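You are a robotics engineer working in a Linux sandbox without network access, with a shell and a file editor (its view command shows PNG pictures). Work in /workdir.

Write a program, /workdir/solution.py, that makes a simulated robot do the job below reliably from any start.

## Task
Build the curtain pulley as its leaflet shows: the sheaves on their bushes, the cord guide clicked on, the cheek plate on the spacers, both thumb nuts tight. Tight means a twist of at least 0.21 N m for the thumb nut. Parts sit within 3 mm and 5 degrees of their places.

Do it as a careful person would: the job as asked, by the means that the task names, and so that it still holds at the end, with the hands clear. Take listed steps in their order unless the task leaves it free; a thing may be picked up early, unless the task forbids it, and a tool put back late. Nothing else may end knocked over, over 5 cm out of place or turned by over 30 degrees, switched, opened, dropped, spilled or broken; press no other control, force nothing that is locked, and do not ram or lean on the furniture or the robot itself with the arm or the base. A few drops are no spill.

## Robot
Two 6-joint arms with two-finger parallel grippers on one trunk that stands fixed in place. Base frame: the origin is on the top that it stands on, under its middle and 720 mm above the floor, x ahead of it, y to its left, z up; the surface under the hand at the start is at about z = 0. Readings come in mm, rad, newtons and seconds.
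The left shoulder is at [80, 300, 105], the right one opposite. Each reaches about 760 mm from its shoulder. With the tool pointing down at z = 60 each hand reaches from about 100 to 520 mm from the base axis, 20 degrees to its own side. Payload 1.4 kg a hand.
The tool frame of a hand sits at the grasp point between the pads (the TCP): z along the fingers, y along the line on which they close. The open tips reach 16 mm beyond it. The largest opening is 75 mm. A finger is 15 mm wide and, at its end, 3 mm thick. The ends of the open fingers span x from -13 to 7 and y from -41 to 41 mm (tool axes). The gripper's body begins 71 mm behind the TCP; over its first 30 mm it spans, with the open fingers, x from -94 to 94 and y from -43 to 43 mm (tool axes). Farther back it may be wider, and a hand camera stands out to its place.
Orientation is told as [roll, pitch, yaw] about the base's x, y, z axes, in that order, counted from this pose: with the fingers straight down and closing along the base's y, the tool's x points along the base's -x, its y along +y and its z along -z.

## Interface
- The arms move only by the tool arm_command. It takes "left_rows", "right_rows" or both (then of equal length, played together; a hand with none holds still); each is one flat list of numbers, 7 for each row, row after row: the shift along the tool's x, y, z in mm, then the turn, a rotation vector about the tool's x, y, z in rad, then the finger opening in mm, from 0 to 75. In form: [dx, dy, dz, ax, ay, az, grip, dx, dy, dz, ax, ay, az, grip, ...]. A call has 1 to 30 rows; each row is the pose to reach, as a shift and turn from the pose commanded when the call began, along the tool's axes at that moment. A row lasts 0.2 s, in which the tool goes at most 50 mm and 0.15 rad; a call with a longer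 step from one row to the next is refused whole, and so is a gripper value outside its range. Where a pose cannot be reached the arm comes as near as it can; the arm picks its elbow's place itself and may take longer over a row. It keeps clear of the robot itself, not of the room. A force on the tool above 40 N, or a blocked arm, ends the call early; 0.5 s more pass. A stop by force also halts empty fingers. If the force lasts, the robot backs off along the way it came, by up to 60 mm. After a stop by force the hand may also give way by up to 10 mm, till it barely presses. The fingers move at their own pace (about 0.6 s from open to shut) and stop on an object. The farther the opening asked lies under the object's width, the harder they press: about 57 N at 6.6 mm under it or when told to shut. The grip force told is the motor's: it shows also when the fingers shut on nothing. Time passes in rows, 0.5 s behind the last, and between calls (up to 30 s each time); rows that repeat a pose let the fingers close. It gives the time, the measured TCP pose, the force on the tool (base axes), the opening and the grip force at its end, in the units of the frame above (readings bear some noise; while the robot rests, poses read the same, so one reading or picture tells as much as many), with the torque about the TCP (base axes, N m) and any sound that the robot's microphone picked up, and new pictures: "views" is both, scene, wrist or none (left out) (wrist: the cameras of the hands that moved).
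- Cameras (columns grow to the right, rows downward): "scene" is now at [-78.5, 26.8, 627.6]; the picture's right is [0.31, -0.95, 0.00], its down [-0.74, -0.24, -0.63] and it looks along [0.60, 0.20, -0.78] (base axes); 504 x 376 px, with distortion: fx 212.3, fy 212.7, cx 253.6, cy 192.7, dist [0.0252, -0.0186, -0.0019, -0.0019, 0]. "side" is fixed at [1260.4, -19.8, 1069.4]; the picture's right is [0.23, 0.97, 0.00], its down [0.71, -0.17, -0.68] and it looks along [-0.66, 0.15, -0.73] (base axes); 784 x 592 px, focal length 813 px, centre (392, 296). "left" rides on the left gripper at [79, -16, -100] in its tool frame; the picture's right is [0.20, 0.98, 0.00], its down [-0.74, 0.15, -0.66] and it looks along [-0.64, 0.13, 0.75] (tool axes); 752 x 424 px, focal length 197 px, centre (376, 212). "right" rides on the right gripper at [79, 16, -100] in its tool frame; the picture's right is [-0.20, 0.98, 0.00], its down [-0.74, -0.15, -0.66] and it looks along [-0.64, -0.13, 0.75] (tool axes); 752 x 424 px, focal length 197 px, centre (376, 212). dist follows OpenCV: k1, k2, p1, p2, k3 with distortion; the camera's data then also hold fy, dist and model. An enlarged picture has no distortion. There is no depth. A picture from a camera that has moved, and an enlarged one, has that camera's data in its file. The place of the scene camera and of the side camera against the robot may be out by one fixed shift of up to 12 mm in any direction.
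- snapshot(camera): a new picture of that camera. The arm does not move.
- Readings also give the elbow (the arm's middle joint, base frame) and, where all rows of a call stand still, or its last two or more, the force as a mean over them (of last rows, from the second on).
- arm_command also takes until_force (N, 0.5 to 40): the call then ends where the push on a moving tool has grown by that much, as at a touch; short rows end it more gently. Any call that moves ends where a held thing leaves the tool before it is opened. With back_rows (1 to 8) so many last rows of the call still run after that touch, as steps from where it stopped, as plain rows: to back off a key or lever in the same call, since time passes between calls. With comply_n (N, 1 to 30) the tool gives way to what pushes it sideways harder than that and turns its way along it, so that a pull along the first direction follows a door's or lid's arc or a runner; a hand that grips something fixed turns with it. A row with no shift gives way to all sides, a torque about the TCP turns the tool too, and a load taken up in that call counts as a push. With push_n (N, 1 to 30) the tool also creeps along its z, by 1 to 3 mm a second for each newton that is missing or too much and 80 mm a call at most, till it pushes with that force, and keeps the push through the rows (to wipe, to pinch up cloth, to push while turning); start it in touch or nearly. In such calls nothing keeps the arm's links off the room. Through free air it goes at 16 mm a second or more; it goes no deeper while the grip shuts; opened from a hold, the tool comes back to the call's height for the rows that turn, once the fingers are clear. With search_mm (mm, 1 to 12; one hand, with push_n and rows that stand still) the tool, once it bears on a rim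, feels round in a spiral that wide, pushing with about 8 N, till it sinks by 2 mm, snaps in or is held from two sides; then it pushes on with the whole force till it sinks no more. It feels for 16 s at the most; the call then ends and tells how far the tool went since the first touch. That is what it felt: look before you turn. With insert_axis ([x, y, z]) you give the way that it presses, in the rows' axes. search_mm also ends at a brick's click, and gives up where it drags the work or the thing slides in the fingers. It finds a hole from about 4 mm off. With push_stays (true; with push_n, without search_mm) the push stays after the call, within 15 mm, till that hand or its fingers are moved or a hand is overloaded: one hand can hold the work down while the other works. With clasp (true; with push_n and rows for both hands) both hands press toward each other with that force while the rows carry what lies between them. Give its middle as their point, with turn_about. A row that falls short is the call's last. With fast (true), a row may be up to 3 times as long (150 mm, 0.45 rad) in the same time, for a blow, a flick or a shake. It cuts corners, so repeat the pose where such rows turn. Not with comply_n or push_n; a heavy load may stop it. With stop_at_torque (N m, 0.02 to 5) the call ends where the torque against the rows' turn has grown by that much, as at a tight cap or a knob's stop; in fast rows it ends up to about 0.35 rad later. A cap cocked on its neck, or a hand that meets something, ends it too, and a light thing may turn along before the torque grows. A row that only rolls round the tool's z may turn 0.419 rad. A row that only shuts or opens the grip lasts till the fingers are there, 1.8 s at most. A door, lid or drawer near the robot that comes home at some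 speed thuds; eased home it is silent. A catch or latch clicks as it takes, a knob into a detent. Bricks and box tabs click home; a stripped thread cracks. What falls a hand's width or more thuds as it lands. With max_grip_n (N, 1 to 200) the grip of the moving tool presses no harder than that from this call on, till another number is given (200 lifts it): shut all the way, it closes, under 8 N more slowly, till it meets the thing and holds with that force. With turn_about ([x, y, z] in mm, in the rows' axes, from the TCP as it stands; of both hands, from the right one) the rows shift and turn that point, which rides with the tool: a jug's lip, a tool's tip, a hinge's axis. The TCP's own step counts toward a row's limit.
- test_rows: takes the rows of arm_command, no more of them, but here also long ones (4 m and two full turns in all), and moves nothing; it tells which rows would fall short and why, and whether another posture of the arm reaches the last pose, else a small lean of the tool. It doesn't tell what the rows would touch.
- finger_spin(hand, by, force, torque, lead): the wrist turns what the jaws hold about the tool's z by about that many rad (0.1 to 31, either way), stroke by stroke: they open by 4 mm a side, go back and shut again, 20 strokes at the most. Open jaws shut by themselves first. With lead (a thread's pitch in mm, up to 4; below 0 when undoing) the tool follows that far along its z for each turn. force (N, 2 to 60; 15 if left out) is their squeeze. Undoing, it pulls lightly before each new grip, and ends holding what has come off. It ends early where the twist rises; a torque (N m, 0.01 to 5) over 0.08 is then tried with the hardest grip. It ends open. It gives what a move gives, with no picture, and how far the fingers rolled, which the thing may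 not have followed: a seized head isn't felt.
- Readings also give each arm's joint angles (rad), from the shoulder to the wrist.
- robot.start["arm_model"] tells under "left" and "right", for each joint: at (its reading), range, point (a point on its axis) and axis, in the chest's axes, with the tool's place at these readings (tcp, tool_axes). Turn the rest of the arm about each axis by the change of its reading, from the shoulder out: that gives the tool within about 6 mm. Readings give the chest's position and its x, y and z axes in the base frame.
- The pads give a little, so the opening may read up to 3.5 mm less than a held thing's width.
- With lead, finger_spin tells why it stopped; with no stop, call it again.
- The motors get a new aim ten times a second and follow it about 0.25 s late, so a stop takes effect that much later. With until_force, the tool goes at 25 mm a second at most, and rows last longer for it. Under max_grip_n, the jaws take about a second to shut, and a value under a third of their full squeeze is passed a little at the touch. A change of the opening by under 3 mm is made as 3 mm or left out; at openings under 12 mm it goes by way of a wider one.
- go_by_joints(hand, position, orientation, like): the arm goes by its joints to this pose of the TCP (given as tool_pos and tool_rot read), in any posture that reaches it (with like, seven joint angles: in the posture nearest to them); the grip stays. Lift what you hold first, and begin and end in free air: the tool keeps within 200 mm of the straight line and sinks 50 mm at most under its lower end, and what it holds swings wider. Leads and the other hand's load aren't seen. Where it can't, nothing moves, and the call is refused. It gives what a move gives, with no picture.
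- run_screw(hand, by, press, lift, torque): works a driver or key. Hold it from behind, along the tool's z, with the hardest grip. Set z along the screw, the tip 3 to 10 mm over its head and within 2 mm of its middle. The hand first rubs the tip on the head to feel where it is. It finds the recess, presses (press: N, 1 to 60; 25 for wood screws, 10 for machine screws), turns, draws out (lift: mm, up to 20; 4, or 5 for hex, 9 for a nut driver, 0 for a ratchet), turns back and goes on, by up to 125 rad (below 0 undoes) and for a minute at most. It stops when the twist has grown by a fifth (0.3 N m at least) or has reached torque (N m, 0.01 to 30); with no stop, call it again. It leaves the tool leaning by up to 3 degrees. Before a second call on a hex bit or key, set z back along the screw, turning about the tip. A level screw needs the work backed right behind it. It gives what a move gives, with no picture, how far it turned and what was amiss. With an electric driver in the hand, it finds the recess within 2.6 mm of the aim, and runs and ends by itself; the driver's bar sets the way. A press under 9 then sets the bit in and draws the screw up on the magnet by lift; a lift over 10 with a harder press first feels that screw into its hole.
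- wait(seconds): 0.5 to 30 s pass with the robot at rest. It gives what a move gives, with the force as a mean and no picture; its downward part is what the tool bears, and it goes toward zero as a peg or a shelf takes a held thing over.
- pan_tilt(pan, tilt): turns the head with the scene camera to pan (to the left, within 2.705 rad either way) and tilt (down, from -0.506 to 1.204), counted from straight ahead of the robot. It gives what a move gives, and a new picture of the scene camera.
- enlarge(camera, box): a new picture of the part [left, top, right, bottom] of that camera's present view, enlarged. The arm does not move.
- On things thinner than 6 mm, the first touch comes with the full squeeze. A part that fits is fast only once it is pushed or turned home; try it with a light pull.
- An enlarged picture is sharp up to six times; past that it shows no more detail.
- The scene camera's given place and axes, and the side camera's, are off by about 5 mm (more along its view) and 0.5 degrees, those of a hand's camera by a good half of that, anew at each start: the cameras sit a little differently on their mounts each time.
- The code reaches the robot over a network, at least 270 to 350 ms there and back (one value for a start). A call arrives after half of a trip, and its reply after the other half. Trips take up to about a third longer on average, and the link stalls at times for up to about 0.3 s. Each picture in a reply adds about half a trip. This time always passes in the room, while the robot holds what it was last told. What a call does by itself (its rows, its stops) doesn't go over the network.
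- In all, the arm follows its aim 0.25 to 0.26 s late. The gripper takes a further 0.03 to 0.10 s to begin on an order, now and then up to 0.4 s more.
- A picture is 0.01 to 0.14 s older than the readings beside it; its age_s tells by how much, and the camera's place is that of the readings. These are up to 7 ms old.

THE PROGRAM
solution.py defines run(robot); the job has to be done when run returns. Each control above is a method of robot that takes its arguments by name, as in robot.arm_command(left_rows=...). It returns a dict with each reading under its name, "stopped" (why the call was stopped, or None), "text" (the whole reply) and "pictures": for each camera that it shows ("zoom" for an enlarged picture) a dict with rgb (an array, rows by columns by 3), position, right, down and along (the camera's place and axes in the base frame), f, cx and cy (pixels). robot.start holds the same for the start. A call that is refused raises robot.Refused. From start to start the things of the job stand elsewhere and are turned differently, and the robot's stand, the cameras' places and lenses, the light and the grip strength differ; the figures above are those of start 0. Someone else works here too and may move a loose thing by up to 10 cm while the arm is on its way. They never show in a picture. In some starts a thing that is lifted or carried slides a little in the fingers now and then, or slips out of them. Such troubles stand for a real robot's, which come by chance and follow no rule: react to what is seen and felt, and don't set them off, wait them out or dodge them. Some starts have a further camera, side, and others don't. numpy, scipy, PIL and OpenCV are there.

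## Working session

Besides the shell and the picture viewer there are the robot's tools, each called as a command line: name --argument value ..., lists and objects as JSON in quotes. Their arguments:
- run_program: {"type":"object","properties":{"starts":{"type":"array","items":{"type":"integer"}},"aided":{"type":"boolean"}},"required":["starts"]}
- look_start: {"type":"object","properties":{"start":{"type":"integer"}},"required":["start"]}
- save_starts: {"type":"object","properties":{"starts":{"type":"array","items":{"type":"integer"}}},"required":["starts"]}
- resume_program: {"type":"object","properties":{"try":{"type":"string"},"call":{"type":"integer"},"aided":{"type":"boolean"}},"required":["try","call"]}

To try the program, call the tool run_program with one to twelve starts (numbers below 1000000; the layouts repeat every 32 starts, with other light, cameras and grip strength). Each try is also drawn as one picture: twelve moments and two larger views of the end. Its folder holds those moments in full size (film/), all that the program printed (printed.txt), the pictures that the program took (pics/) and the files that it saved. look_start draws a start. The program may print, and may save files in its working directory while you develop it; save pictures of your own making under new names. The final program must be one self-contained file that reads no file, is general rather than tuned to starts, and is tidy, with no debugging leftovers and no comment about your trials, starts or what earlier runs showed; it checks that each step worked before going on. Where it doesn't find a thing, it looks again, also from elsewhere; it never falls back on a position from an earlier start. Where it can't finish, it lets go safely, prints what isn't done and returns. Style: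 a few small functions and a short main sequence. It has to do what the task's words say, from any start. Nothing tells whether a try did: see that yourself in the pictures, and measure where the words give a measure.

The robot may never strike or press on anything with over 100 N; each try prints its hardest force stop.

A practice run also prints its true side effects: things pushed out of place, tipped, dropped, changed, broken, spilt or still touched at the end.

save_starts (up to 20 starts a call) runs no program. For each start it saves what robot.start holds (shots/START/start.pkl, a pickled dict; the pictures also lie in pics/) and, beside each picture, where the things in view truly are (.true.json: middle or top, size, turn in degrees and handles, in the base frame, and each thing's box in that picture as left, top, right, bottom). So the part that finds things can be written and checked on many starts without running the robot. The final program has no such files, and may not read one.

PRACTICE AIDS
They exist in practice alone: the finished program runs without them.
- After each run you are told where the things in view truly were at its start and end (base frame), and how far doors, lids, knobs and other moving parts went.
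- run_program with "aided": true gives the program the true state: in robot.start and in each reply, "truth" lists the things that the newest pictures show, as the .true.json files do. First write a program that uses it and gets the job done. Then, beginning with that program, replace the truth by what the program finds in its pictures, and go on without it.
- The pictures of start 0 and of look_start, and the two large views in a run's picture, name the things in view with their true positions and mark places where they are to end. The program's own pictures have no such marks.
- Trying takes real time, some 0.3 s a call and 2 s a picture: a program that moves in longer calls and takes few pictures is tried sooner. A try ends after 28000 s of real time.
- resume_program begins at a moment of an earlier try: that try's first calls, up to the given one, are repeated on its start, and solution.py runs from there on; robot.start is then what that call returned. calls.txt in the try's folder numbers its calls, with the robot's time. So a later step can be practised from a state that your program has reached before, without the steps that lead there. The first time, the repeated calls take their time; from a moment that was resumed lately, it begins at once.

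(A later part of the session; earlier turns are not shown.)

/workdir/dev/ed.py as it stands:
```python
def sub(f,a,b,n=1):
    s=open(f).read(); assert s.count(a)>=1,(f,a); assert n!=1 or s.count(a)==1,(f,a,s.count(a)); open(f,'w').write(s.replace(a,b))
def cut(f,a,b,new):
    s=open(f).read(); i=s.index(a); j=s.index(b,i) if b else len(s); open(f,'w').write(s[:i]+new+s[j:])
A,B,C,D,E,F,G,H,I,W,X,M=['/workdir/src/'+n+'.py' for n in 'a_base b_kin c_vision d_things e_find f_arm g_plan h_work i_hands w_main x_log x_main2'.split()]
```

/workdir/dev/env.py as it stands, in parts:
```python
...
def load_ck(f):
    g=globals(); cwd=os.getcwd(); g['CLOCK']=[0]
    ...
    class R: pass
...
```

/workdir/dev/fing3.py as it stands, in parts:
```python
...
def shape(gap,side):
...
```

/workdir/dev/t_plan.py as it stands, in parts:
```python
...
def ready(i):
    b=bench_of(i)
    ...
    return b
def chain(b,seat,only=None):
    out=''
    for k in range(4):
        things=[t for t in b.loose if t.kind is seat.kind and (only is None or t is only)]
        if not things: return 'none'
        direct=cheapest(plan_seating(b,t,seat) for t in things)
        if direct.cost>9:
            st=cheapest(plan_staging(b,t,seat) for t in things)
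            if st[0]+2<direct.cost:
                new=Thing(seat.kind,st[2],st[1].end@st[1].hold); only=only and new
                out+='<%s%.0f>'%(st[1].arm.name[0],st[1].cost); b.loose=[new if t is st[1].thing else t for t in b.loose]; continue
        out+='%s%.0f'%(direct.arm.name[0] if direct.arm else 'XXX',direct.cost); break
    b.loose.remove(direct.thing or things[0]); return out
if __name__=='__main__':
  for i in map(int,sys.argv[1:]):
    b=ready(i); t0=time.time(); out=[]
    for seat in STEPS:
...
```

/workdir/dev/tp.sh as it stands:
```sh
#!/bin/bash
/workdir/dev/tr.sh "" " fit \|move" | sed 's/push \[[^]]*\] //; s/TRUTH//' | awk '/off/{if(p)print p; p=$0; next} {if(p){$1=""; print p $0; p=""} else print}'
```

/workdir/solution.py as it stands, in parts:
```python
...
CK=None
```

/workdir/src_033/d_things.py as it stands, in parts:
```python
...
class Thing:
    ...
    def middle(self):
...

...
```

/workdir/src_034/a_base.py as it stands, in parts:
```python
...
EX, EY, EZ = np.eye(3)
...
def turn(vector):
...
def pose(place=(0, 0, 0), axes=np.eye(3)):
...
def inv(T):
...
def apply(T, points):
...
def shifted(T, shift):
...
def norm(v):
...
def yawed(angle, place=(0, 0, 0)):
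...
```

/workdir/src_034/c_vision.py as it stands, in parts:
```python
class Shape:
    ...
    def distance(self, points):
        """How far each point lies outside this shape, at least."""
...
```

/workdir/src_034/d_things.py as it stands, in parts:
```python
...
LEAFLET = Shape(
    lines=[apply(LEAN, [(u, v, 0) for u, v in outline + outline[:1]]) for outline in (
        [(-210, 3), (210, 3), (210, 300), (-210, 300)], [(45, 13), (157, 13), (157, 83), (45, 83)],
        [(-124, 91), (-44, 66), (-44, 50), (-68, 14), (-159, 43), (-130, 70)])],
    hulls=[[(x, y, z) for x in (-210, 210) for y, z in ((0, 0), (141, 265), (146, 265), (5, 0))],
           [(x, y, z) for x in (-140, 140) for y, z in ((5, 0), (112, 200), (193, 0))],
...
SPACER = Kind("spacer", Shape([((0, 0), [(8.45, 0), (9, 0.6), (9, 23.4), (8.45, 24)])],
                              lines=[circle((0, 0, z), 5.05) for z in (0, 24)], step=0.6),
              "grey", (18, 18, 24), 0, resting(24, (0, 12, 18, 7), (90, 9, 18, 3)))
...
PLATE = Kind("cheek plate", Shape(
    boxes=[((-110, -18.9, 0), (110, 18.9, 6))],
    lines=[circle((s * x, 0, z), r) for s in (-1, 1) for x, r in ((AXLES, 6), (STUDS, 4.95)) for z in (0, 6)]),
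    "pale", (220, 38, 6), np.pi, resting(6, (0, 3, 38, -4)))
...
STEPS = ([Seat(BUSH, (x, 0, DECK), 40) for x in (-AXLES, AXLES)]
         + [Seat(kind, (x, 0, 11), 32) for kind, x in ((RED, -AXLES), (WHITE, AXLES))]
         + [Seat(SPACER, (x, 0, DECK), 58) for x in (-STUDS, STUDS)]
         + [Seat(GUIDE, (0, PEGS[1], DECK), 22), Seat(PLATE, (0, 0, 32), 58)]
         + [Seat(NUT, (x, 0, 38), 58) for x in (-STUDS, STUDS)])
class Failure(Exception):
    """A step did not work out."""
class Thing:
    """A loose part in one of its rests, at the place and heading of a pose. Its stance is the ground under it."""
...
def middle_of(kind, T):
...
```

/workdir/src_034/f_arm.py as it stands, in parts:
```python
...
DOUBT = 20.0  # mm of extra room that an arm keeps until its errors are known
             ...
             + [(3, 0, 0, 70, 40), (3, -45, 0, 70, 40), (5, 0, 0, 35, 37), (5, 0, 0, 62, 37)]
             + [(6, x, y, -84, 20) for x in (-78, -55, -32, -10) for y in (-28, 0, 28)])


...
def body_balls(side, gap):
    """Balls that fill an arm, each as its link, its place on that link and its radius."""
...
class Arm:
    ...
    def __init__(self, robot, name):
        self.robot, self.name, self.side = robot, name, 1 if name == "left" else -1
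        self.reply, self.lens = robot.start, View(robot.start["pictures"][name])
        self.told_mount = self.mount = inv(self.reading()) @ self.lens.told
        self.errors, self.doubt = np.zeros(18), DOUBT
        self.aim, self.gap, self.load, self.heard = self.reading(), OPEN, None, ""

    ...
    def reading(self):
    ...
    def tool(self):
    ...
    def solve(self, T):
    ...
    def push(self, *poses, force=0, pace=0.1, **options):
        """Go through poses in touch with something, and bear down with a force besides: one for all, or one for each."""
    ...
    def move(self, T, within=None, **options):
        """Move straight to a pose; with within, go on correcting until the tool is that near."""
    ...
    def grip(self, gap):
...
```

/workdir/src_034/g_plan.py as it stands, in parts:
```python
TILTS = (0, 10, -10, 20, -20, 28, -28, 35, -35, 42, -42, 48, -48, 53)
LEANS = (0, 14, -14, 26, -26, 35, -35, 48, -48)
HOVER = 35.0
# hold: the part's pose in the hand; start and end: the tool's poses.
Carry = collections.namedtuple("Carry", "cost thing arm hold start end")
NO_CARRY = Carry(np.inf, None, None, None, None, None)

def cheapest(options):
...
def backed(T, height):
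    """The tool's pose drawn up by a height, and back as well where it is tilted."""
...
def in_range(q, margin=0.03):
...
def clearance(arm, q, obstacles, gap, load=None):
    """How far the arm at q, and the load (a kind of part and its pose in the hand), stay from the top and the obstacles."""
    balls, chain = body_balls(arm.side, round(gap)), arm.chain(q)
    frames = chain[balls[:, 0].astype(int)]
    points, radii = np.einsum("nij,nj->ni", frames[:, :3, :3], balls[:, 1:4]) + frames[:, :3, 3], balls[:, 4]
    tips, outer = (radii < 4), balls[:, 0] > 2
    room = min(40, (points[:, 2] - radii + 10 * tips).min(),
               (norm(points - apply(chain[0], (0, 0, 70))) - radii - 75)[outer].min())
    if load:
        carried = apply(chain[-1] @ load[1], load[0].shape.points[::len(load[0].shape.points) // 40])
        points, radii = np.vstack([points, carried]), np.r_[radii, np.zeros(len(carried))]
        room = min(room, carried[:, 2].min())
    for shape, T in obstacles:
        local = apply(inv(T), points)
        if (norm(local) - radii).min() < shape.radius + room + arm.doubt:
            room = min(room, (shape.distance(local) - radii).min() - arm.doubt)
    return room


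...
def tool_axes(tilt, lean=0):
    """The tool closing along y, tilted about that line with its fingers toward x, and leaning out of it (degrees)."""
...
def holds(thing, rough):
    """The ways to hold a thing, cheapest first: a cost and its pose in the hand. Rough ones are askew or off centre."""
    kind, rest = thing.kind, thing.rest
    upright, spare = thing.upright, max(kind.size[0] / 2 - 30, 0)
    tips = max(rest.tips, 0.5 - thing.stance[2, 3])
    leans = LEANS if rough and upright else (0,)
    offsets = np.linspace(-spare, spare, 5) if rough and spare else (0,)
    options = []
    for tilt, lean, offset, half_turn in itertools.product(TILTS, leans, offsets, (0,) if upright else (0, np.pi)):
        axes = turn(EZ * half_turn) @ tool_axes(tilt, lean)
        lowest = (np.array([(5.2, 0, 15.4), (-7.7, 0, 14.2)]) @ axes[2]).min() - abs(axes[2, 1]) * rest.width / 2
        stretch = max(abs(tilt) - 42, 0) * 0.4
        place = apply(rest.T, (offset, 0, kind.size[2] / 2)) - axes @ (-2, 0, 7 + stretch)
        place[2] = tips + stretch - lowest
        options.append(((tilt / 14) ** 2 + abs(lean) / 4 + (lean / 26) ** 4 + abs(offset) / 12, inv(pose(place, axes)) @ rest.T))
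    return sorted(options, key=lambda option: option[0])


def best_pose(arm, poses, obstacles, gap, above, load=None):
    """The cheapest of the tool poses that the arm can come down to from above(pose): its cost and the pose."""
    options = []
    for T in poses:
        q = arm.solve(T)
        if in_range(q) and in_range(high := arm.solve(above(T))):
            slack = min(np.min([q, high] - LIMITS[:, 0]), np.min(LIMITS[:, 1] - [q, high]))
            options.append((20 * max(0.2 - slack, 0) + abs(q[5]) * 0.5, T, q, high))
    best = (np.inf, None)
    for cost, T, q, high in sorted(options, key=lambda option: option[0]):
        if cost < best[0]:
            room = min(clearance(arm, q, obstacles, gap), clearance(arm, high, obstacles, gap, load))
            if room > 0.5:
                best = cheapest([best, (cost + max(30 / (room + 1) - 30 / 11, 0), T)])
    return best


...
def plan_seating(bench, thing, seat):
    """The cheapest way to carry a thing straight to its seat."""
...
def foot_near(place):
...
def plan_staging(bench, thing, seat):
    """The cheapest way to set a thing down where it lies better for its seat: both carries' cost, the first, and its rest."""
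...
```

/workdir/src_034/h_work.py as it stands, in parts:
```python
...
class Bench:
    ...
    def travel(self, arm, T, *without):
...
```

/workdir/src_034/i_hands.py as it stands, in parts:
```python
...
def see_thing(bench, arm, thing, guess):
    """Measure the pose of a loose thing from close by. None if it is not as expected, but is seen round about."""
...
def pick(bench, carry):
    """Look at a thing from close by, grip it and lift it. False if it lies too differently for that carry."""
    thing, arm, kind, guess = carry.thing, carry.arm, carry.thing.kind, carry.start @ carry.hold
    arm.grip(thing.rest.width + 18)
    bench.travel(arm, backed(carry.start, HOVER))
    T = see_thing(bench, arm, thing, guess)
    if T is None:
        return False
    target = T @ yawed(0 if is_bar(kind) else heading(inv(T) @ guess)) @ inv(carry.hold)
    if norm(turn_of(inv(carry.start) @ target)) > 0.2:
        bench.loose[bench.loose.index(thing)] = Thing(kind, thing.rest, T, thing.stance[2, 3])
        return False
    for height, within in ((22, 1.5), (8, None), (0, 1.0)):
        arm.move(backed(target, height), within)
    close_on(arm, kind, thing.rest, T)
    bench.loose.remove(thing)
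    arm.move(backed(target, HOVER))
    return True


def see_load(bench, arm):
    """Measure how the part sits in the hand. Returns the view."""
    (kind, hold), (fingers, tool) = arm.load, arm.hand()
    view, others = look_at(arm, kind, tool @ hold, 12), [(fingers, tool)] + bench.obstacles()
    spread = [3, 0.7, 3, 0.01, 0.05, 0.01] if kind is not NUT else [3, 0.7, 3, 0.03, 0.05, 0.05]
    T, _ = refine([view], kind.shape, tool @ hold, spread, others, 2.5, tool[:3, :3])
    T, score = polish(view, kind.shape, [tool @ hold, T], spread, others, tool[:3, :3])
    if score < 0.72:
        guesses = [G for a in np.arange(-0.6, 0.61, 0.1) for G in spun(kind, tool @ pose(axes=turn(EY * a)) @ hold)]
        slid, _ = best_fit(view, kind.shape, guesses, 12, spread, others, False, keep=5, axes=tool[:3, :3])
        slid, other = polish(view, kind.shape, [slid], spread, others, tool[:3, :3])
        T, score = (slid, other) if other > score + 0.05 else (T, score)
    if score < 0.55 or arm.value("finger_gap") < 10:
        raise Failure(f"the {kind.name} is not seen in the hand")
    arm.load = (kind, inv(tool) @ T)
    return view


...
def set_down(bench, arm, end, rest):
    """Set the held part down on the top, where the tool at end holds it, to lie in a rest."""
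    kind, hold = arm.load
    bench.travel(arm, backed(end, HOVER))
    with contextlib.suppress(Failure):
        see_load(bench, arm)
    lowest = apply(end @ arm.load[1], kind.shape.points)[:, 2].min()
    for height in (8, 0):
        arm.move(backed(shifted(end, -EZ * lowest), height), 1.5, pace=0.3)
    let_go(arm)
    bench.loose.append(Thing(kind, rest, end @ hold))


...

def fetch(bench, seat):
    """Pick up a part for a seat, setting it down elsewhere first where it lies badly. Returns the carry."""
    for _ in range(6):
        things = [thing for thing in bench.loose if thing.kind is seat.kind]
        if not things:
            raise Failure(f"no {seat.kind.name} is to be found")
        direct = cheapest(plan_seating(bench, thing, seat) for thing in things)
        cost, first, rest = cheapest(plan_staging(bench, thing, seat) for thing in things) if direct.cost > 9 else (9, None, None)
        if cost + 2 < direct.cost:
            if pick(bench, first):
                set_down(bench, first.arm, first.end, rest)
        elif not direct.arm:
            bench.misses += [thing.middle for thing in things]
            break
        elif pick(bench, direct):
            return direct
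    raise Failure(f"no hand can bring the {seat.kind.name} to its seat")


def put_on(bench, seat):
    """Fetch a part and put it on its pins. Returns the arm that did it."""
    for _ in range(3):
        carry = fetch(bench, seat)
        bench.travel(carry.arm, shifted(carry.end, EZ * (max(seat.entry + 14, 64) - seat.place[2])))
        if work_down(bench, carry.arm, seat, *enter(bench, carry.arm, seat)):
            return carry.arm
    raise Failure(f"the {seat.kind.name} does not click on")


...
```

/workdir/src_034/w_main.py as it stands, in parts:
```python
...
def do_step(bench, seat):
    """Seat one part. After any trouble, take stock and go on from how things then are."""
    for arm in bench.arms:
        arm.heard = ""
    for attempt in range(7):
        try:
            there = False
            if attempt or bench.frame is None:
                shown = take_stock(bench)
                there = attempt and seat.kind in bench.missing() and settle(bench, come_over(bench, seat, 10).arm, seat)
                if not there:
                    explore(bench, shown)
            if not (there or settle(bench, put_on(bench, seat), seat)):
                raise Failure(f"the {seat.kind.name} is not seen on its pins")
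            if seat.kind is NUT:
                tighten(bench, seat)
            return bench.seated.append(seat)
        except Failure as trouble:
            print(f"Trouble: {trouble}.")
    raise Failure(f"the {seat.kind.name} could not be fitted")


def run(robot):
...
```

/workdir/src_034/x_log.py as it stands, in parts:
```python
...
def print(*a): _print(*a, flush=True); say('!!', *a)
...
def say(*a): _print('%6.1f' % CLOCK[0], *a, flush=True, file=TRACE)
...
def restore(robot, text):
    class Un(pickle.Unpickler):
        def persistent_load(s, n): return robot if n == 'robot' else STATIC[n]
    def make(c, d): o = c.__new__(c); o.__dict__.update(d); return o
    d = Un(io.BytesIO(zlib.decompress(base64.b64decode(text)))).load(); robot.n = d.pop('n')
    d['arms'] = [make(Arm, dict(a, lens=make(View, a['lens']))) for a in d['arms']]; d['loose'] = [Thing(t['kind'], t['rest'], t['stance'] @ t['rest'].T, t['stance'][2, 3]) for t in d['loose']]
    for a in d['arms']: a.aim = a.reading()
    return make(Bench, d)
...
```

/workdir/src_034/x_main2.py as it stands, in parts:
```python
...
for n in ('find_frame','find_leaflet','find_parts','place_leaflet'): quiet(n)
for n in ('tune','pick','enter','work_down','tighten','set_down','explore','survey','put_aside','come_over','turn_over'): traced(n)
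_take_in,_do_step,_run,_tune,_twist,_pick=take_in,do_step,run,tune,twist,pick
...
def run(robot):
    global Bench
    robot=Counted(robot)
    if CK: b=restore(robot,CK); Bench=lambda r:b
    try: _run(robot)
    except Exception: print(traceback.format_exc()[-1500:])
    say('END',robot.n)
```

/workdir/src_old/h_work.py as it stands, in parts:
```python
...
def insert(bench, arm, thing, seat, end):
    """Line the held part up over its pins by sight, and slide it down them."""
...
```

```bash
cd /workdir/dev && cat > /tmp/e1.py <<'EOF'
import sys; sys.path.insert(0,'/workdir/dev')
from ed import *
sub(G,'LEANS = (0, 14, -14, 26, -26, 35, -35, 48, -48)\n','LEANS = (0, 14, -14, 26, -26)\n')
sub(G,' + (lean / 26) ** 4','')
sub(G,'HOVER = 35.0\n','''HOVER = 35.0
# The arm's own foot, the other arm and the mast, as posts: x, y toward the arm's side, height, and the distance to keep.
POSTS = ((60, 300, 105, 56), (60, -300, 350, 50), (0, 0, 250, 45))
''')
cut(G,'    tips, outer = (radii < 4)','    if load:','''    apart = np.array([norm(points - np.clip(points, (x, y * arm.side, 0), (x, y * arm.side, top))) - radii - keep
                      for x, y, top, keep in POSTS])
    apart = min(apart[0, balls[:, 0] > 2].min(), apart[1:].min())
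    room = min(40, (points[:, 2] - radii + 10 * (radii < 4)).min(), max(apart / 4, apart - 30))
''')
sub(G,'''            options.append((20 * max(0.2 - slack, 0) + abs(q[5]) * 0.5, T, q, high))''','''            unlucky = sum(np.exp(-norm((q - other) / (0.3, 0.3, 0.3, 0.5, 0.5, 1.2)) ** 2) for other in arm.troubles)
            options.append((20 * max(0.2 - slack, 0) + abs(q[5]) * 0.5 + 8 * unlucky, T, q, high))''')
sub(F,'''             + [(6, x, y, -84, 20) for x in (-78, -55, -32, -10) for y in (-28, 0, 28)])''','''             + [(6, x, y, -84, 20) for x in (-78, -55, -32, -10) for y in (-28, 0, 28)]
             + [(6, -89, y, -72, 6) for y in (-39, 0, 39)])''')
sub(F,'''self.errors, self.doubt = np.zeros(18), DOUBT
        self.aim''','''self.errors, self.doubt, self.troubles = np.zeros(18), DOUBT, []
        self.aim''')
sub(W,'''            print(f"Trouble: {trouble}.")
''','''            print(f"Trouble: {trouble}.")
            for arm in bench.arms:
                arm.troubles.append(arm.angles())
''')
sub(X,"for a in d['arms']: a.aim = a.reading()","for a in d['arms']: a.aim = a.reading(); a.__dict__.setdefault('troubles', [])")
open(G,'a').write('''

def plan_drag(bench, thing):
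    """A way to draw a part out of a bad place under the shut fingers: a carry that slides it over the top."""
    obstacles, top = bench.obstacles(thing), apply(thing.T, thing.kind.shape.points)[:, 2].max()
    angles, options = np.arange(0, 2 * np.pi, np.pi / 24), [NO_CARRY]

    def badness(way):
        places = thing.middle + np.linspace(0.3, 1, 5)[:, None] * way
        room = min(shape.distance(apply(inv(T), places)).min() for shape, T in obstacles)
        return 3 * max(35 - room, 0) + max(norm(places[-1] - foot_near(thing.middle)), 450)

    way = min((turn(EZ * a) @ EX * 70 for a in angles), key=badness)
    for arm, lean in itertools.product(bench.arms, (0, 55, -55, 68, -68)):
        axes = tool_axes(0, lean)
        poses = [yawed(a, (*thing.middle[:2], top + 3 - 12 * axes[2, 2])) @ pose(axes=axes) for a in angles]
        cost, T = best_pose(arm, poses, obstacles, 0, lambda T: shifted(T, way))
        if T is not None:
            options.append(Carry(cost, thing, arm, inv(T) @ thing.T, T, shifted(T, way)))
    return cheapest(options)
''')
sub(I,'''def see_load(bench, arm):''','''def drag(bench, carry):
    """Lay the shut fingers on a thing and draw it over the top."""
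    thing, arm = carry.thing, carry.arm
    arm.grip(30)
    bench.travel(arm, backed(carry.start, HOVER))
    T = see_thing(bench, arm, thing, thing.T)
    if T is not None:
        start, end = (shifted(U, middle_of(thing.kind, T) - thing.middle) for U in (carry.start, carry.end))
        arm.grip(0)
        arm.move(shifted(start, EZ * 12), 2.5, pace=0.4)
        arm.push(start, start, end, force=(0, 6, 6), pace=0.1)
        arm.push(arm.tool(), pace=0.3)
        arm.move(shifted(arm.tool(), EZ * HOVER), 8, pace=0.4)
        moved = shifted(thing.T, carry.end[:3, 3] - carry.start[:3, 3])
        bench.loose[bench.loose.index(thing)] = Thing(thing.kind, thing.rest, moved)


def see_load(bench, arm):''')
sub(I,'''    arm.move(backed(target, HOVER))
    return True''','''    arm.move(backed(target, HOVER), 8)
    return True''')
sub(I,'''    lowest = apply(end @ arm.load[1], kind.shape.points)[:, 2].min()
    for height in (8, 0):
        arm.move(backed(shifted(end, -EZ * lowest), height), 1.5, pace=0.3)
''','''    low = shifted(end, -EZ * apply(end @ arm.load[1], kind.shape.points)[:, 2].min())
    for height in (8, 0):
        arm.move(backed(low, height), 1.5, pace=0.3)
    if arm.tool()[2, 3] > low[2, 3] + 8:
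        raise Failure(f"the {kind.name} does not get down to the top")
''')
cut(I,'def fetch(bench, seat):','def put_on(','''def fetch(bench, seat):
    """Pick up a part for a seat. Where it lies badly, set it down elsewhere first, or else drag it. Returns the carry."""
    for _ in range(8):
        things = [thing for thing in bench.loose if thing.kind is seat.kind]
        if not things:
            raise Failure(f"no {seat.kind.name} is to be found")
        direct = cheapest(plan_seating(bench, thing, seat) for thing in things)
        cost, first, rest = cheapest(plan_staging(bench, thing, seat) for thing in things) if direct.cost > 9 else (9, NO_CARRY, None)
        awkward = min(direct.cost, first.cost) > 30 - 12 * things[0].upright and seat.kind is not PLATE
        if awkward and (slide := cheapest(plan_drag(bench, thing) for thing in things)).arm:
            drag(bench, slide)
        elif cost + 2 < direct.cost:
            if pick(bench, first):
                set_down(bench, first.arm, first.end, rest)
        elif not direct.arm:
            bench.misses += [thing.middle for thing in things]
            break
        elif pick(bench, direct):
            return direct
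    raise Failure(f"no hand can bring the {seat.kind.name} to its seat")


''')
sub(M,"'come_over','turn_over')","'come_over','turn_over','drag')")
cut('/workdir/dev/t_plan.py','def chain(','if __name__','''def chain(b,seat,only=None):
    out=''
    for k in range(7):
        things=[t for t in b.loose if t.kind is seat.kind and (only is None or t is only)]
        if not things: return 'none'
        direct=cheapest(plan_seating(b,t,seat) for t in things)
        st=cheapest(plan_staging(b,t,seat) for t in things) if direct.cost>9 else (9,NO_CARRY,None)
        if min(direct.cost,st[1].cost)>30-12*things[0].upright and seat.kind is not PLATE and (sl:=cheapest(plan_drag(b,t) for t in things)).arm:
            new=Thing(seat.kind,sl.thing.rest,sl.end@sl.hold); only=only and new
            out+='<drag%s%.0f/%.0f>'%(sl.arm.name[0],sl.cost,np.degrees(np.arccos(-sl.start[2,2]))); b.loose=[new if t is sl.thing else t for t in b.loose]; continue
        if st[0]+2<direct.cost:
            new=Thing(seat.kind,st[2],st[1].end@st[1].hold); only=only and new
            out+='<%s%.0f%s>'%(st[1].arm.name[0],st[1].cost,'L%.0f'%np.degrees(np.arcsin(st[1].start[2,1])) if abs(st[1].start[2,1])>.1 else ''); b.loose=[new if t is st[1].thing else t for t in b.loose]; continue
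        out+='%s%.0f'%(direct.arm.name[0] if direct.arm else 'XXX',direct.cost); break
    b.loose.remove(direct.thing or things[0]); return out
''')
EOF
python3 /tmp/e1.py && (timeout 560 python3 t_plan.py 9 3 0 1 2 4 5 6 7 8 10 11 12 13 14 15 > /tmp/o1.txt & timeout 560 python3 t_plan.py $(seq 16 31) > /tmp/o2.txt; wait; cat /tmp/o1.txt /tmp/o2.txt | sed 's/\[.25\/0\]//g')
```

```text
9 l1 l1 l6 l4 l2 <dragl1/55>l11 <l1>l1 <l7L-14>l1 l4  l4  t9
3 r3 l7 r5 l5 r5 XXXinf <r1>r3 <r19L11>r2 r7 [r13/35] r4  t7
0 l1 l2 l11 l5 l2 l3 <r1>l1 l13 l4  l3  t9
1 r1 r1 r4 l5 l2 l3 <r1>r1 l1 l4  r4  t3
2 l1 l1 l4 l4 l1 l2 <l3>l1 l5 l4  l4  t4
4 r1 r1 r4 r4 l2 l3 <r3>r1 l2 l4  r4  t4
5 r1 r3 r4 r5 l2 l3 <r3>r1 l3 l4  r3  t4
6 l1 l1 l4 l4 l1 l2 <l1>l1 l5 l3  l3  t4
7 r1 r1 r4 l5 l2 l3 <l2>r0 l2 l4  r3  t5
8 r1 l3 l4 l6 l2 r7 <r1>r1 l2 l4  r3  t4
10 l1 r2 r5 r4 l1 l2 <l3>l1 l1 l3  r4  t4
11 r1 r1 r4 r4 l2 l2 <r6>r0 l1 l3  r3  t5
12 l1 l7 l7 l4 l2 l2 <r1>l1 l7 l4  l3  t4
13 l1 l4 l5 l4 l1 l1 <l6>l1 l2 l3  l3  t5
14 r1 r1 r4 l7 l2 r3 <r3>r1 l5 l4  r4  t4
15 l1 l1 <r2>l4 l4 l1 l1 <l4>l1 l1 l3  l4  t6
16 l1 r1 l4 l4 l1 l2 <l9><l1>l1 l4 l4  r4  t8
17 l1 l1 l4 l4 l1 l1 <l2>l1 l3 l3  l4  t5
18 r1 r1 r4 l5 l2 r3 <r2>r1 l1 r4  r7  t4
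19 r1 r1 r4 l5 l2 r2 <r1>r1 l1 l4  r5  t4
20 l1 r1 r4 r5 l2 l3 <r1>r1 l1 l4  r3  t4
21 l1 l1 l4 l4 l1 l1 <r4>l1 l2 l3  <r5>r3  t12
22 l1 l1 l5 l4 l2 l16 <l1>l1 l7 l4  l4  t6
23 r1 r1 r4 r4 r2 r2 <r1>r1 l5 l4  r3  t4
24 r1 r1 r4 r4 l2 l3 <r3>r0 l2 l4  r3  t4
25 r1 r1 r4 r4 r2 r4 <r1>r1 r4 l4  r3  t4
26 l1 none l6 l4 l1 l2 <l2>l1 l5 l4  l5  t5
27 l1 r1 r4 l5 l2 r5 <r1>r0 l1 l4  r3  t4
28 l1 l4 l7 l4 l2 l3 <l1>l1 l5 l4  l4  t5
29 l1 r3 l4 l4 l2 l2 <r6>l1 l3 l3  l3  t6
30 l1 r3 r4 l5 l2 l3 <r4>r1 l1 l4  r3  t4
31 l1 r3 <r4>l4 l4 l1 l1 <r1>l1 l3 l4  l14  t15
```

```bash
cd /workdir/dev && cat > t_l9.py <<'EOF'
from t_plan import *
for f in ('035_start35/ck_353*','035_start41/ck_344*',3):
    b=load_ck(glob.glob('/workdir/runs/'+f)[0]) if f!=3 else ready(3); th=max([t for t in b.loose if t.kind is SPACER],key=lambda t:t.middle[0]); obs=b.obstacles(th)
    arm=b.arms[int(th.middle[1]>0)]; print(f)
    for tilt in (-45,-35,-20,0,20,35):
      row=''
      for lean in (-68,-55,-45,-35,-20,20,35,45,55,68):
        axes=tool_axes(tilt,lean); best=(-99,-99)
        for a in np.arange(0,6.28,.065):
            T=yawed(a,(*th.middle[:2],24+3-12*axes[2,2]))@pose(axes=axes); q=arm.solve(T)
            if in_range(q): best=max(best,(clearance(arm,q,obs,0),q[2]))
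        row+=' %3.0f'%best[0] if best[0]>-99 else '   .'
      print('%4d'%tilt,row)
    c=plan_drag(b,th); print(c.cost, c.arm and c.end[:3,3]-c.start[:3,3])
EOF
python3 t_l9.py
```

```text
035_start35/ck_353*
 -45  -45 -30 -19   .   .   .   . -54 -57   .
 -35  -34 -17  -6   7   .   . -51 -53 -54 -58
 -20  -14  -6  -2  -5   .   . -38 -37 -37 -42
   0   -5  -5  -5   .   .   .   . -17 -20 -20
  20   -4  -5  -5   .   .   .   . -13 -12  -3
  35  -18  -5  -6   .   .   .   .  -8  -6  -1
inf None
035_start41/ck_344*
 -45    .   .   .   .   .   .   .   .   .   .
 -35  -34 -17   .   .   .   .   .   .   . -39
 -20  -14   6 -15   .   .   .   .   . -21 -18
   0   14  -6   .   .   .   .   .   .  -6   0
  20   15 -15   .   .   .   .   .   .  -7   3
  35    8  -3   .   .   .   .   .   .  -4 -15
inf None
3
 -45    . -30   .   .   .   .   . -61 -62   .
 -35  -34 -17  -8   .   .   . -54 -58 -59 -63
 -20  -14  -5  -3   .   .   .   . -35 -35 -34
   0   -5  -6  -6   .   .   .   . -16 -18 -20
  20   -4  -5  -7   .   .   .   . -15 -16  -1
  35  -18  -6  -5   .   .   .   .  -9  -9   1
inf None
```

```bash
cd /workdir/dev && cat > t_l9b.py <<'EOF'
from t_plan import *
def worst(arm,q,obs,gap=0):
    balls=body_balls(arm.side,gap); fr=arm.chain(q)[balls[:,0].astype(int)]; P=np.einsum('bij,bj->bi',fr[:,:3,:3],balls[:,1:4])+fr[:,:3,3]
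    o=[((sh.distance(apply(inv(T),P))-balls[:,4]),n) for n,(sh,T) in enumerate(obs)]+[(P[:,2]-balls[:,4]+10*(balls[:,4]<4),'top')]
    d,n=min(o,key=lambda x:x[0].min()); k=d.argmin(); return round(d.min()),n,balls[k].round(),apply(inv(b.fixtures[LEAFLET]),P[k]).round()
for f,tilt,lean in (('035_start35/ck_353*',0,-55),('035_start35/ck_353*',-35,-35),('035_start41/ck_344*',0,-68)):
    b=load_ck(glob.glob('/workdir/runs/'+f)[0]); th=max([t for t in b.loose if t.kind is SPACER],key=lambda t:t.middle[0]); obs=b.obstacles(th)
    arm=b.arms[int(th.middle[1]>0)]; print(f,[k for k,v in enumerate(b.fixtures) if v is LEAFLET]); axes=tool_axes(tilt,lean)
    for a in np.arange(0,6.28,.131):
        T=yawed(a,(*th.middle[:2],24+3-12*axes[2,2]))@pose(axes=axes); q=arm.solve(T)
        if in_range(q): print(q.round(2),*worst(arm,q,obs))
    for a in np.radians(np.arange(110,250,15)):
        way=turn(EZ*a)@EX*70; places=th.middle+np.linspace(.3,1,5)[:,None]*way
        print(round(np.degrees(a)),round(min(sh.distance(apply(inv(T),places)).min() for sh,T in obs)),round(norm(places[-1]-foot_near(th.middle))),end=' | ')
    print()
EOF
python3 t_l9b.py
```

```text
035_start35/ck_353* [1]
[ 0.21  1.2   0.71  0.3   0.39 -1.28] -8 1 [   6.   47.   10. -110.   10.] [-195.   45.   89.]
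[ 0.19  1.11  0.9   0.17  0.26 -1.38] -4 1 [   6.   47.   10. -110.   10.] [-198.   59.   89.]
[ 0.16  1.05  1.01  0.09  0.13 -1.47] -9 1 [   6.   31.    7. -115.   10.] [-201.   56.   94.]
[ 0.12  1.02  1.08  0.05 -0.   -1.57] -14 1 [  6. -10.  28. -84.  20.] [-216.   27.   59.]
[ 0.09  1.    1.12  0.04 -0.14 -1.66] -14 1 [  6. -10.  28. -84.  20.] [-216.   38.   59.]
[ 0.06  1.    1.12  0.06 -0.27 -1.76] -18 1 [  6. -32.  28. -84.  20.] [-211.   29.   59.]
[ 0.02  1.01  1.08  0.12 -0.4  -1.87] -24 1 [ 3.  0.  0. 70. 40.] [-156.   52.  131.]
[-0.01  1.05  1.01  0.22 -0.53 -1.99] -40 1 [ 3.  0.  0. 70. 40.] [-160.   70.  131.]
110 72 677 | 125 55 660 | 140 41 645 | 155 30 633 | 170 23 626 | 185 21 624 | 200 24 627 | 215 31 636 | 230 43 648 | 245 57 664 | 
035_start35/ck_353* [1]
[ 0.22  1.29  0.54  0.57  0.46 -1.98] 7 1 [  6. -10.  28. -84.  20.] [-224.    8.   73.]
110 72 677 | 125 55 660 | 140 41 645 | 155 30 633 | 170 23 626 | 185 21 624 | 200 24 627 | 215 31 636 | 230 43 648 | 245 57 664 | 
035_start41/ck_344* [1]
[-0.06  1.36  0.61  0.12  0.38 -1.35] 14 1 [  6. -10.  28. -84.  20.] [-236.  -22.   37.]
[-0.09  1.25  0.84 -0.02  0.23 -1.42] 7 1 [   6.   79.  -16. -100.   19.] [-143.   15.   84.]
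[-0.12  1.19  0.96 -0.1   0.08 -1.48] -5 1 [   6.   79.  -16. -100.   19.] [-137.   29.   84.]
[-0.16  1.15  1.04 -0.14 -0.07 -1.55] -19 1 [   6.   79.  -16. -100.   19.] [-134.   44.   84.]
[-0.2   1.13  1.07 -0.15 -0.23 -1.61] -27 1 [   6.   79.  -16. -100.   19.] [-132.   59.   84.]
[-0.23  1.13  1.06 -0.12 -0.38 -1.68] -27 1 [   6.   79.  -16. -100.   19.] [-132.   75.   84.]
[-0.27  1.15  1.02 -0.06 -0.53 -1.76] -25 1 [   6.   79.  -16. -100.   19.] [-134.   90.   84.]
[-0.31  1.19  0.92  0.04 -0.68 -1.84] -22 1 [  6. -10.  28. -84.  20.] [-171.   22.   37.]
[-0.34  1.27  0.75  0.21 -0.82 -1.95] -22 1 [  6. -10.   0. -84.  20.] [-176.   35.   63.]
110 48 684 | 125 43 669 | 140 33 657 | 155 15 650 | 170 -1 648 | 185 8 651 | 200 9 660 | 215 9 672 | 230 9 688 | 245 9 705 | 
```

```bash
cd /workdir/dev && cat > /tmp/e1.py <<'EOF'
import sys; sys.path.insert(0,'/workdir/dev')
from ed import *
cut(G,'def plan_drag(',None,'''def plan_drag(bench, thing):
    """The cheapest way to draw a part out of a bad place under the shut fingers: a carry that slides it over the top."""
    obstacles, top = bench.obstacles(thing), apply(thing.T, thing.kind.shape.points)[:, 2].max()
    ways, options = [], [NO_CARRY]
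    for way in (turn(EZ * a) @ EX * 70 for a in np.arange(0, 2 * np.pi, np.pi / 12)):
        places = thing.middle + np.linspace(0.3, 1, 5)[:, None] * way
        room = min(shape.distance(apply(inv(T), places)).min() for shape, T in obstacles)
        ways.append((max(35 - room, 0) / 2 + max(norm(places[-1] - foot_near(thing.middle)) - 450, 0) / 5, way))
    for arm, tilt, lean in itertools.product(bench.arms, (0, 20, -20, 35, -35), (0, 35, -35, 45, -45, 55, -55, 68, -68)):
        axes = tool_axes(tilt, lean)
        poses = [yawed(a, (*thing.middle[:2], top + 3 - 12 * axes[2, 2])) @ pose(axes=axes) for a in np.arange(0, 2 * np.pi, 0.07)]
        cost, T = best_pose(arm, poses, obstacles, 0, lambda T: backed(T, HOVER))
        for badness, way in sorted(ways, key=lambda option: option[0])[:8 * (T is not None)]:
            last, end = best_pose(arm, [shifted(T, way)], obstacles, 0, lambda T: shifted(T, EZ * HOVER))
            options.append(Carry(cost + abs(tilt) / 5 + badness + last, thing, arm, inv(T) @ thing.T, T, end))
    return cheapest(options)
''')
EOF
python3 /tmp/e1.py; cat > t_l9.py <<'EOF'
from t_plan import *
for f in ('035_start35/ck_353*','035_start41/ck_344*',3,9):
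    b=load_ck(glob.glob('/workdir/runs/'+f)[0]) if type(f)==str else ready(f); th=max([t for t in b.loose if t.kind is SPACER],key=lambda t:t.middle[0]); t0=time.time()
    c=plan_drag(b,th); print(f,c.cost, c.arm and (c.end[:3,3]-c.start[:3,3],np.degrees(np.arcsin(c.start[2,:2])),c.arm.solve(c.start)),time.time()-t0,chain(b,STEPS[5],th))
EOF
python3 t_l9.py
```

```text
035_start35/ck_353* 54.91889464136404 (array([-67.615,  18.117,   0.   ]), array([ 35.   , -28.024]), array([ 0.226,  1.311,  0.484,  0.606,  0.474, -1.968])) 1.0398204326629639 <dragr55/48><dragr42/48><r8L-26>r2
035_start41/ck_344* 50.48783986526158 (array([-18.117,  67.615,   0.   ]), array([  0., -68.]), array([-0.065,  1.356,  0.611,  0.114,  0.378, -1.354])) 0.8518645763397217 <dragl50/68><dragl35/55>l10
3 inf None 0.9393727779388428 XXXinf
9 39.5541231603891 (array([-49.497,  49.497,   0.   ]), array([  0., -55.]), array([-0.072,  1.258,  0.603,  0.356,  0.308, -1.346])) 0.9306216239929199 <dragl40/55>l10
```

```bash
cd /workdir && grep -v found runs/035_start37/trace.txt | awk '/CHECKPOINT.*red/{f=1} f' | grep -E 'sight|push|fit red' | head -34 | cut -c1-165
```

```text
 275.4    fit red sheave [79] 0.90 [-0.01 -0.01 -0.   -0.04  0.02  0.  ]
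 288.8    fit red sheave [80] 0.92 [ 0.42  0.    0.47  0.13 -0.09  0.  ]
 288.8   sight [-1.6 -3.6 56. ] tilt [-0.1 -0.3 -0. ]
 294.6    fit red sheave [82] 0.91 [ 0.06 -0.03  0.06 -0.07 -0.18  0.01]
 294.6   sight [-0.1  1.  31.4] tilt [-0.  -0.4 -0. ]
 298.3    fit red sheave [84] 0.91 [-0.01  0.02  0.01  0.04 -0.03 -0.02]
 298.3   sight [ 0.2  1.7 25.1] tilt [ 0.3 -0.2  0. ]
 304.1    fit red sheave [86] 0.92 [ 0.03 -0.03 -0.04 -0.05 -0.01 -0.02]
 304.1   sight [ 0.1 -1.2 23. ] tilt [-0.4  0.2  0. ]
 310.6    push [364.8   1.1  45.4] off [-1.   0.2  1.4] [-0.3  0.1 -0.1] F 3 [ 0.6 -0.8  5.1] T [-0.05  0.03 -0.03]
 310.6    fit red sheave [88] 0.92 [ 0.03  0.01  0.09 -0.09 -0.54 -0.01]
 310.6   sight [-0.6  2.1 20.7] tilt [-0.2 -0.4 -0. ]
 317.1    push [365.8   0.2  44.1] off [-1.7  1.1  2.9] [ 0.  -0.3 -0.2] F 3 [1.4 0.4 4.5] T [-0.06  0.03 -0.03]
 317.1    fit red sheave [90] 0.92 [ 0.01  0.    0.01  0.01 -0.07  0.01]
 317.1   sight [-0.3  2.1 20.7] tilt [-0.2 -0.2 -0. ]
 323.5    push [365.9   0.   44.3] off [0.9 1.1 2.9] [ 0.  -0.5  0.1] F 3 [1.7 1.2 4.4] T [-0.04  0.06 -0.01]
 323.5    fit red sheave [92] 0.91 [-0.02 -0.02  0.01  0.01  0.35 -0.01]
 323.5   sight [ 1.6 -1.1 20.7] tilt [-0.4 -0.2 -0. ]
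 326.9    push [365.    0.7  53.5] off [ 0.1  0.3 -2. ] [-0.5 -0.1  0.2] F 0 [-0.3 -1.1 -0.7] T [-0.02  0.03 -0.02]
 326.9    fit red sheave [94] 0.90 [-0.    0.    0.01  0.01 -0.   -0.  ]
 326.9   sight [ 0.2 -0.6 24.4] tilt [-0.3  0.5  0. ]
 330.6    fit red sheave [96] 0.90 [-0.02  0.02  0.02  0.03  0.01  0.  ]
 330.6   sight [-0.4  0.4 23.6] tilt [ 0.  0. -0.]
 337.0    push [365.1   0.8  45.5] off [-3.7  1.1  1.7] [0.2 0.6 0.2] F 3 [-3.  -2.4  1.2] T [ 0.   -0.01  0.01]
 337.0    fit red sheave [98] 0.91 [ 0.01  0.03  0.1  -0.04 -0.44  0.02]
 337.0   sight [-1.7  4.1 20.9] tilt [ 0.6 -0.3  0. ]
 343.4    push [365.4   0.5  44.4] off [-2.   1.1  2.8] [ 0.2  0.1 -0. ] F 3 [0.9 2.1 4.4] T [-0.09  0.02 -0.01]
 343.4    fit red sheave [100] 0.92 [ 0.14 -0.05 -0.03 -0.11 -0.51 -0.01]
 343.4   sight [-0.4  2.3 20.7] tilt [ 0.  -0.6  0. ]
 349.9    push [365.4   0.3  44.5] off [-2.9 -1.3  2.5] [0.1 0.6 0.1] F 3 [-4.  -3.8  1.3] T [ 0.01 -0.08 -0.02]
 349.9    fit red sheave [102] 0.93 [ 0.   -0.    0.01 -0.03 -0.05  0.01]
 349.9   sight [-3.2  1.9 20.8] tilt [ 0.5  0.2 -0. ]
 356.3    push [366.1  -0.   44.2] off [-0.9  2.4  3.3] [ 0.7  0.1 -0. ] F 3 [1.6 2.4 4.1] T [-0.09  0.    0.02]
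 356.3    fit red sheave [104] 0.92 [-0.04  0.01  0.03  0.05  0.07 -0.  ]
```

```bash
cd /workdir && grep -v found runs/035_start58/trace.txt | awk '/CHECKPOINT.*nut/{f++} f==2' | grep -E 'sight|push' | head -24 | cut -c1-165
```

```text
1172.5   sight [-1.2  2.3 30.7] tilt [ 0.4  1.1 -0. ]
1178.5   sight [-0.5  0.1 23.3] tilt [ 0.3  0.5 -0. ]
1182.3    push [235.   83.6  75.7] off [ 0.8 -0.8  6.1] [-0.3 -0.4 -0.3] F 2 [-0.5  0.3  5.9] T [ 0.05  0.08 -0.02]
1182.3   sight [ 2.   0.4 21.3] tilt [ 0.1 -0.7  0. ]
1188.8    push [234.7  84.1  77.5] off [ 1.1 -1.1  4.2] [-0.5 -0.1 -0.4] F 3 [-1.1  3.8  3.9] T [-0.05  0.03 -0.04]
1188.8   sight [ 1.2  1.  21.6] tilt [-0.1 -0.2 -0. ]
1195.2    push [234.3  83.4  77.2] off [0.7 2.4 4.7] [-0.3 -0.5 -0.1] F 3 [0.7 1.5 4.4] T [ 0.02 -0.02 -0.02]
1195.2   sight [-1.4  2.5 21.4] tilt [ 0.4 -0.6  0. ]
1201.8    push [233.7  83.2  77.5] off [1.4 1.4 4.3] [ 0.1 -0.3 -0.1] F 3 [-0.2  1.2  6.3] T [ 0.03  0.06 -0.03]
1201.8   sight [ 0.1  2.2 21. ] tilt [ 0.4 -0.6  0. ]
1205.0    push [233.3  83.4  86.9] off [ 1.5  0.1 -1.6] [ 0.3  0.2 -0. ] F 0 [-0.9  1.9 -2.3] T [-0.01 -0.01 -0.02]
1205.0   sight [ 0.1 -0.2 24.2] tilt [ 0.   0.7 -0. ]
1209.9   sight [-0.1  0.3 22.8] tilt [ 0.1  0.3 -0. ]
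1213.8    push [234.7  83.7  75.9] off [ 0.5 -0.1  6. ] [-0.5 -0.6  0. ] F 2 [-1.1  1.8  4.8] T [ 0.07 -0.01  0.01]
1213.8   sight [ 0.6  0.4 21.4] tilt [ 0.1 -0.5  0. ]
1220.3    push [234.6  83.8  77.5] off [0.8 0.2 4.3] [-0.5 -0.5 -0.1] F 3 [ 0.9 -0.6  7.1] T [0.05 0.1  0.05]
1220.3   sight [ 0.5  1.3 21.4] tilt [ 0.2 -0.7  0. ]
1226.8    push [234.3  83.6  77.5] off [0.8 0.8 4.5] [-0.3 -0.3 -0.1] F 3 [-0.1  1.2  7.6] T [ 0.05  0.04 -0.02]
1226.8   sight [-0.1  1.5 21.4] tilt [ 0.  -0.3  0. ]
1233.2    push [233.9  83.5  77.5] off [-0.2  2.3  4.3] [-0.2 -0.3 -0.1] F 3 [-2.   2.7  6.7] T [ 0.02 -0.01 -0.02]
1233.2   sight [-1.7  1.5 21. ] tilt [ 0.4 -0.8  0. ]
1239.7    push [233.4  83.3  77.9] off [-0.6  1.8 -5.6] [ 0.8  0.3 -0.2] F 3 [ 1.4 -1.8  0. ] T [ 0.02 -0.02 -0.02]
1239.7   sight [-2.2 -0.4 11. ] tilt [ 0.3  1.2 -0. ]
1243.0    push [234.   83.8  66.7] off [-0.8  0.8  3.1] [ 0.5  0.  -0.2] F 0 [-0.1 -0.8  0.9] T [-0.02  0.01  0.02]
```

```bash
cd /workdir && cat > dev/mk.sh <<'EOF'
#!/bin/bash
# dev/mk.sh MAIN [CHECKPOINT_FILES] : all modules + logging + a dev main ; dev/mk.sh : the final program
cd /workdir; M=$(ls src/[a-w]_*.py)
if [ -n "$1" ]; then cat $M src/x_log.py src/$1.py > solution.py; shift; echo "CK=[]" >> solution.py; for f in "$@"; do echo "CK.append('$(cat $f)')" >> solution.py; done; else cat $M > solution.py; fi
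python3 -m py_compile solution.py && wc -l solution.py; rm -rf __pycache__
EOF
cat > /tmp/e1.py <<'EOF'
import sys; sys.path.insert(0,'/workdir/dev')
from ed import *
sub(M,"    if CK: b=restore(robot,CK); Bench=lambda r:b\n","""    if CK:
        def far(ck):
            b=restore(robot,ck); s=robot.start
            if 'clock' in s: return min(abs(a.reply['clock']-s['clock']) for a in b.arms)
            return min(norm((a.reading()@a.told_mount)[:3,3]-s['pictures']['zoom']['position']) for a in b.arms)
        b=restore(robot,min(CK,key=far)); Bench=lambda r:b; say('restored',[round(far(c),1) for c in CK]); b=restore(robot,min(CK,key=far))
""")
EOF
python3 /tmp/e1.py; dev/mk.sh x_main2 runs/035_start35/ck_353* runs/035_start41/ck_344* && echo "LIMIT=8" >> solution.py
```

```text
1729 solution.py
```

resume_program --try "035_start35" --call 353

```text
start 35: the program crashed; ended at 633 s after 0 calls; force stops 0; side effects: none; picture: runs/037_start35/film.png
truly, at the start (base frame, mm): bronze bush middle [616.0, 40.0, 12.0], turned -144.0 degrees; red sheave wheel middle [304.0, -21.0, 9.0], turned -173.0 degrees; spacer sleeve middle [351.0, 62.0, 12.0], turned 28.0 degrees; bronze bush middle [281.0, 81.0, 12.0], turned -118.0 degrees; white sheave wheel middle [410.0, 95.0, 9.0], turned 88.0 degrees; spacer sleeve middle [749.0, -262.0, 12.0], turned 76.0 degrees; cheek plate middle [721.0, -57.0, 19.0], turned -175.0 degrees; thumb nut middle [488.0, -198.0, 9.0], turned 17.0 degrees; thumb nut middle [233.0, -76.0, 9.0], turned 89.0 degrees; cord guide middle [182.0, -142.0, 9.0], turned 171.0 degrees; curtain pulley leaflet middle [455.0, -349.0, 133.0], turned -176.0 degrees; pulley frame middle [470.0, -59.0, 29.0], turned -180.0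 degrees; batten rest middle [721.0, -57.0, 8.0], turned -175.0 degrees
truly, at the end (base frame, mm): bronze bush middle [429.0, -60.0, 20.0], turned 172.0 degrees; red sheave wheel middle [512.0, -59.0, 20.0], turned 170.0 degrees; spacer sleeve middle [562.0, -60.0, 20.0], turned 0.0 degrees; bronze bush middle [511.0, -60.0, 20.0], turned -138.0 degrees; white sheave wheel middle [430.0, -61.0, 21.0], turned 73.0 degrees; spacer sleeve middle [749.0, -262.0, 12.0], turned 76.0 degrees; cheek plate middle [721.0, -57.0, 19.0], turned -175.0 degrees; thumb nut middle [488.0, -198.0, 9.0], turned 17.0 degrees; thumb nut middle [233.0, -76.0, 9.0], turned 89.0 degrees; cord guide middle [182.0, -142.0, 9.0], turned 171.0 degrees; pulley frame middle [470.0, -59.0, 29.0], turned -180.0 degrees; batten rest middle [721.0, -57.0, 8.0], turned -175.0 degrees; curtain pulley leaflet middle [455.0, -349.0, 133.0], turned -176.0 degrees
Traceback (most recent call last):
  File "solution.py", line 1723, in run
    b=restore(robot,min(CK,key=far)); Bench=lambda r:b; say('restored',[round(far(c),1) for c in CK]); b=restore(robot,min(CK,key=far))
                                                                              ~~~^^^
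  File "solution.py", line 1720, in far
    b=restore(robot,ck); s=robot.start
  File "solution.py", line 1676, in restore
    return make(Bench, d)
  File "solution.py", line 1672, in make
    def make(c, d): o = c.__new__(c); o.__dict__.update(d); return o
                        ~~~~~~~~~^^^
TypeError: function.__new__(X): X is not a type object (function)
```

resume_program --try "035_start41" --call 344

```text
start 41: the program crashed; ended at 672 s after 0 calls; force stops 0; side effects: none; picture: runs/038_start41/film.png
truly, at the start (base frame, mm): bronze bush middle [293.0, -10.0, 12.0], turned -24.0 degrees; red sheave wheel middle [95.0, 62.0, 9.0], turned 63.0 degrees; spacer sleeve middle [438.0, 406.0, 12.0], turned -173.0 degrees; bronze bush middle [203.0, 278.0, 12.0], turned 45.0 degrees; white sheave wheel middle [306.0, 368.0, 9.0], turned -144.0 degrees; spacer sleeve middle [744.0, 159.0, 12.0], turned -18.0 degrees; cheek plate middle [612.0, 303.0, 19.0], turned -113.0 degrees; thumb nut middle [470.0, 81.0, 9.0], turned -149.0 degrees; thumb nut middle [111.0, 180.0, 9.0], turned 122.0 degrees; cord guide middle [246.0, 195.0, 9.0], turned -147.0 degrees; pulley frame middle [374.0, 149.0, 29.0], turned -135.0 degrees; batten rest middle [612.0, 303.0, 8.0], turned -113.0 degrees; curtain pulley leaflet middle [597.0, -42.0, 133.0], turned -134.0 degrees; pinspot leaflet middle [832.0, -309.0, 133.0], turned 45.0 degrees
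truly, at the end (base frame, mm): bronze bush middle [403.0, 177.0, 20.0], turned 7.0 degrees; red sheave wheel middle [403.0, 177.0, 21.0], turned 122.0 degrees; spacer sleeve middle [440.0, 214.0, 20.0], turned -164.0 degrees; bronze bush middle [346.0, 120.0, 20.0], turned 91.0 degrees; white sheave wheel middle [346.0, 119.0, 20.0], turned -177.0 degrees; spacer sleeve middle [744.0, 159.0, 12.0], turned -18.0 degrees; cheek plate middle [612.0, 303.0, 19.0], turned -113.0 degrees; thumb nut middle [470.0, 81.0, 9.0], turned -149.0 degrees; thumb nut middle [111.0, 180.0, 9.0], turned 122.0 degrees; cord guide middle [246.0, 195.0, 9.0], turned -147.0 degrees; pulley frame middle [374.0, 149.0, 29.0], turned -135.0 degrees; batten rest middle [612.0, 303.0, 8.0], turned -113.0 degrees; curtain pulley leaflet middle [597.0, -42.0, 133.0], turned -134.0 degrees
Traceback (most recent call last):
  File "solution.py", line 1723, in run
    b=restore(robot,min(CK,key=far)); Bench=lambda r:b; say('restored',[round(far(c),1) for c in CK]); b=restore(robot,min(CK,key=far))
                                                                              ~~~^^^
  File "solution.py", line 1720, in far
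    b=restore(robot,ck); s=robot.start
  File "solution.py", line 1676, in restore
    return make(Bench, d)
  File "solution.py", line 1672, in make
    def make(c, d): o = c.__new__(c); o.__dict__.update(d); return o
                        ~~~~~~~~~^^^
TypeError: function.__new__(X): X is not a type object (function)
```

```bash
cd /workdir && cat > /tmp/e1.py <<'EOF'
import sys; sys.path.insert(0,'/workdir/dev')
from ed import *
sub(M,"b=restore(robot,min(CK,key=far)); Bench=lambda r:b; say('restored',[round(far(c),1) for c in CK]); b=restore(robot,min(CK,key=far))","say('restored',[round(far(c),1) for c in CK]); b=restore(robot,min(CK,key=far)); Bench=lambda r:b")
EOF
python3 /tmp/e1.py; tail -14 src/x_main2.py; dev/mk.sh x_main2 runs/035_start35/ck_353* runs/035_start41/ck_344* && echo "LIMIT=8" >> solution.py
```

```text
    if bench.frame is not None: checkpoint(bench,seat.kind.name)
    _do_step(bench,seat)
def run(robot):
    global Bench
    robot=Counted(robot)
    if CK:
        def far(ck):
            b=restore(robot,ck); s=robot.start
            if 'clock' in s: return min(abs(a.reply['clock']-s['clock']) for a in b.arms)
            return min(norm((a.reading()@a.told_mount)[:3,3]-s['pictures']['zoom']['position']) for a in b.arms)
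        say('restored',[round(far(c),1) for c in CK]); b=restore(robot,min(CK,key=far)); Bench=lambda r:b
    try: _run(robot)
    except Exception: print(traceback.format_exc()[-1500:])
    say('END',robot.n)
1729 solution.py
```

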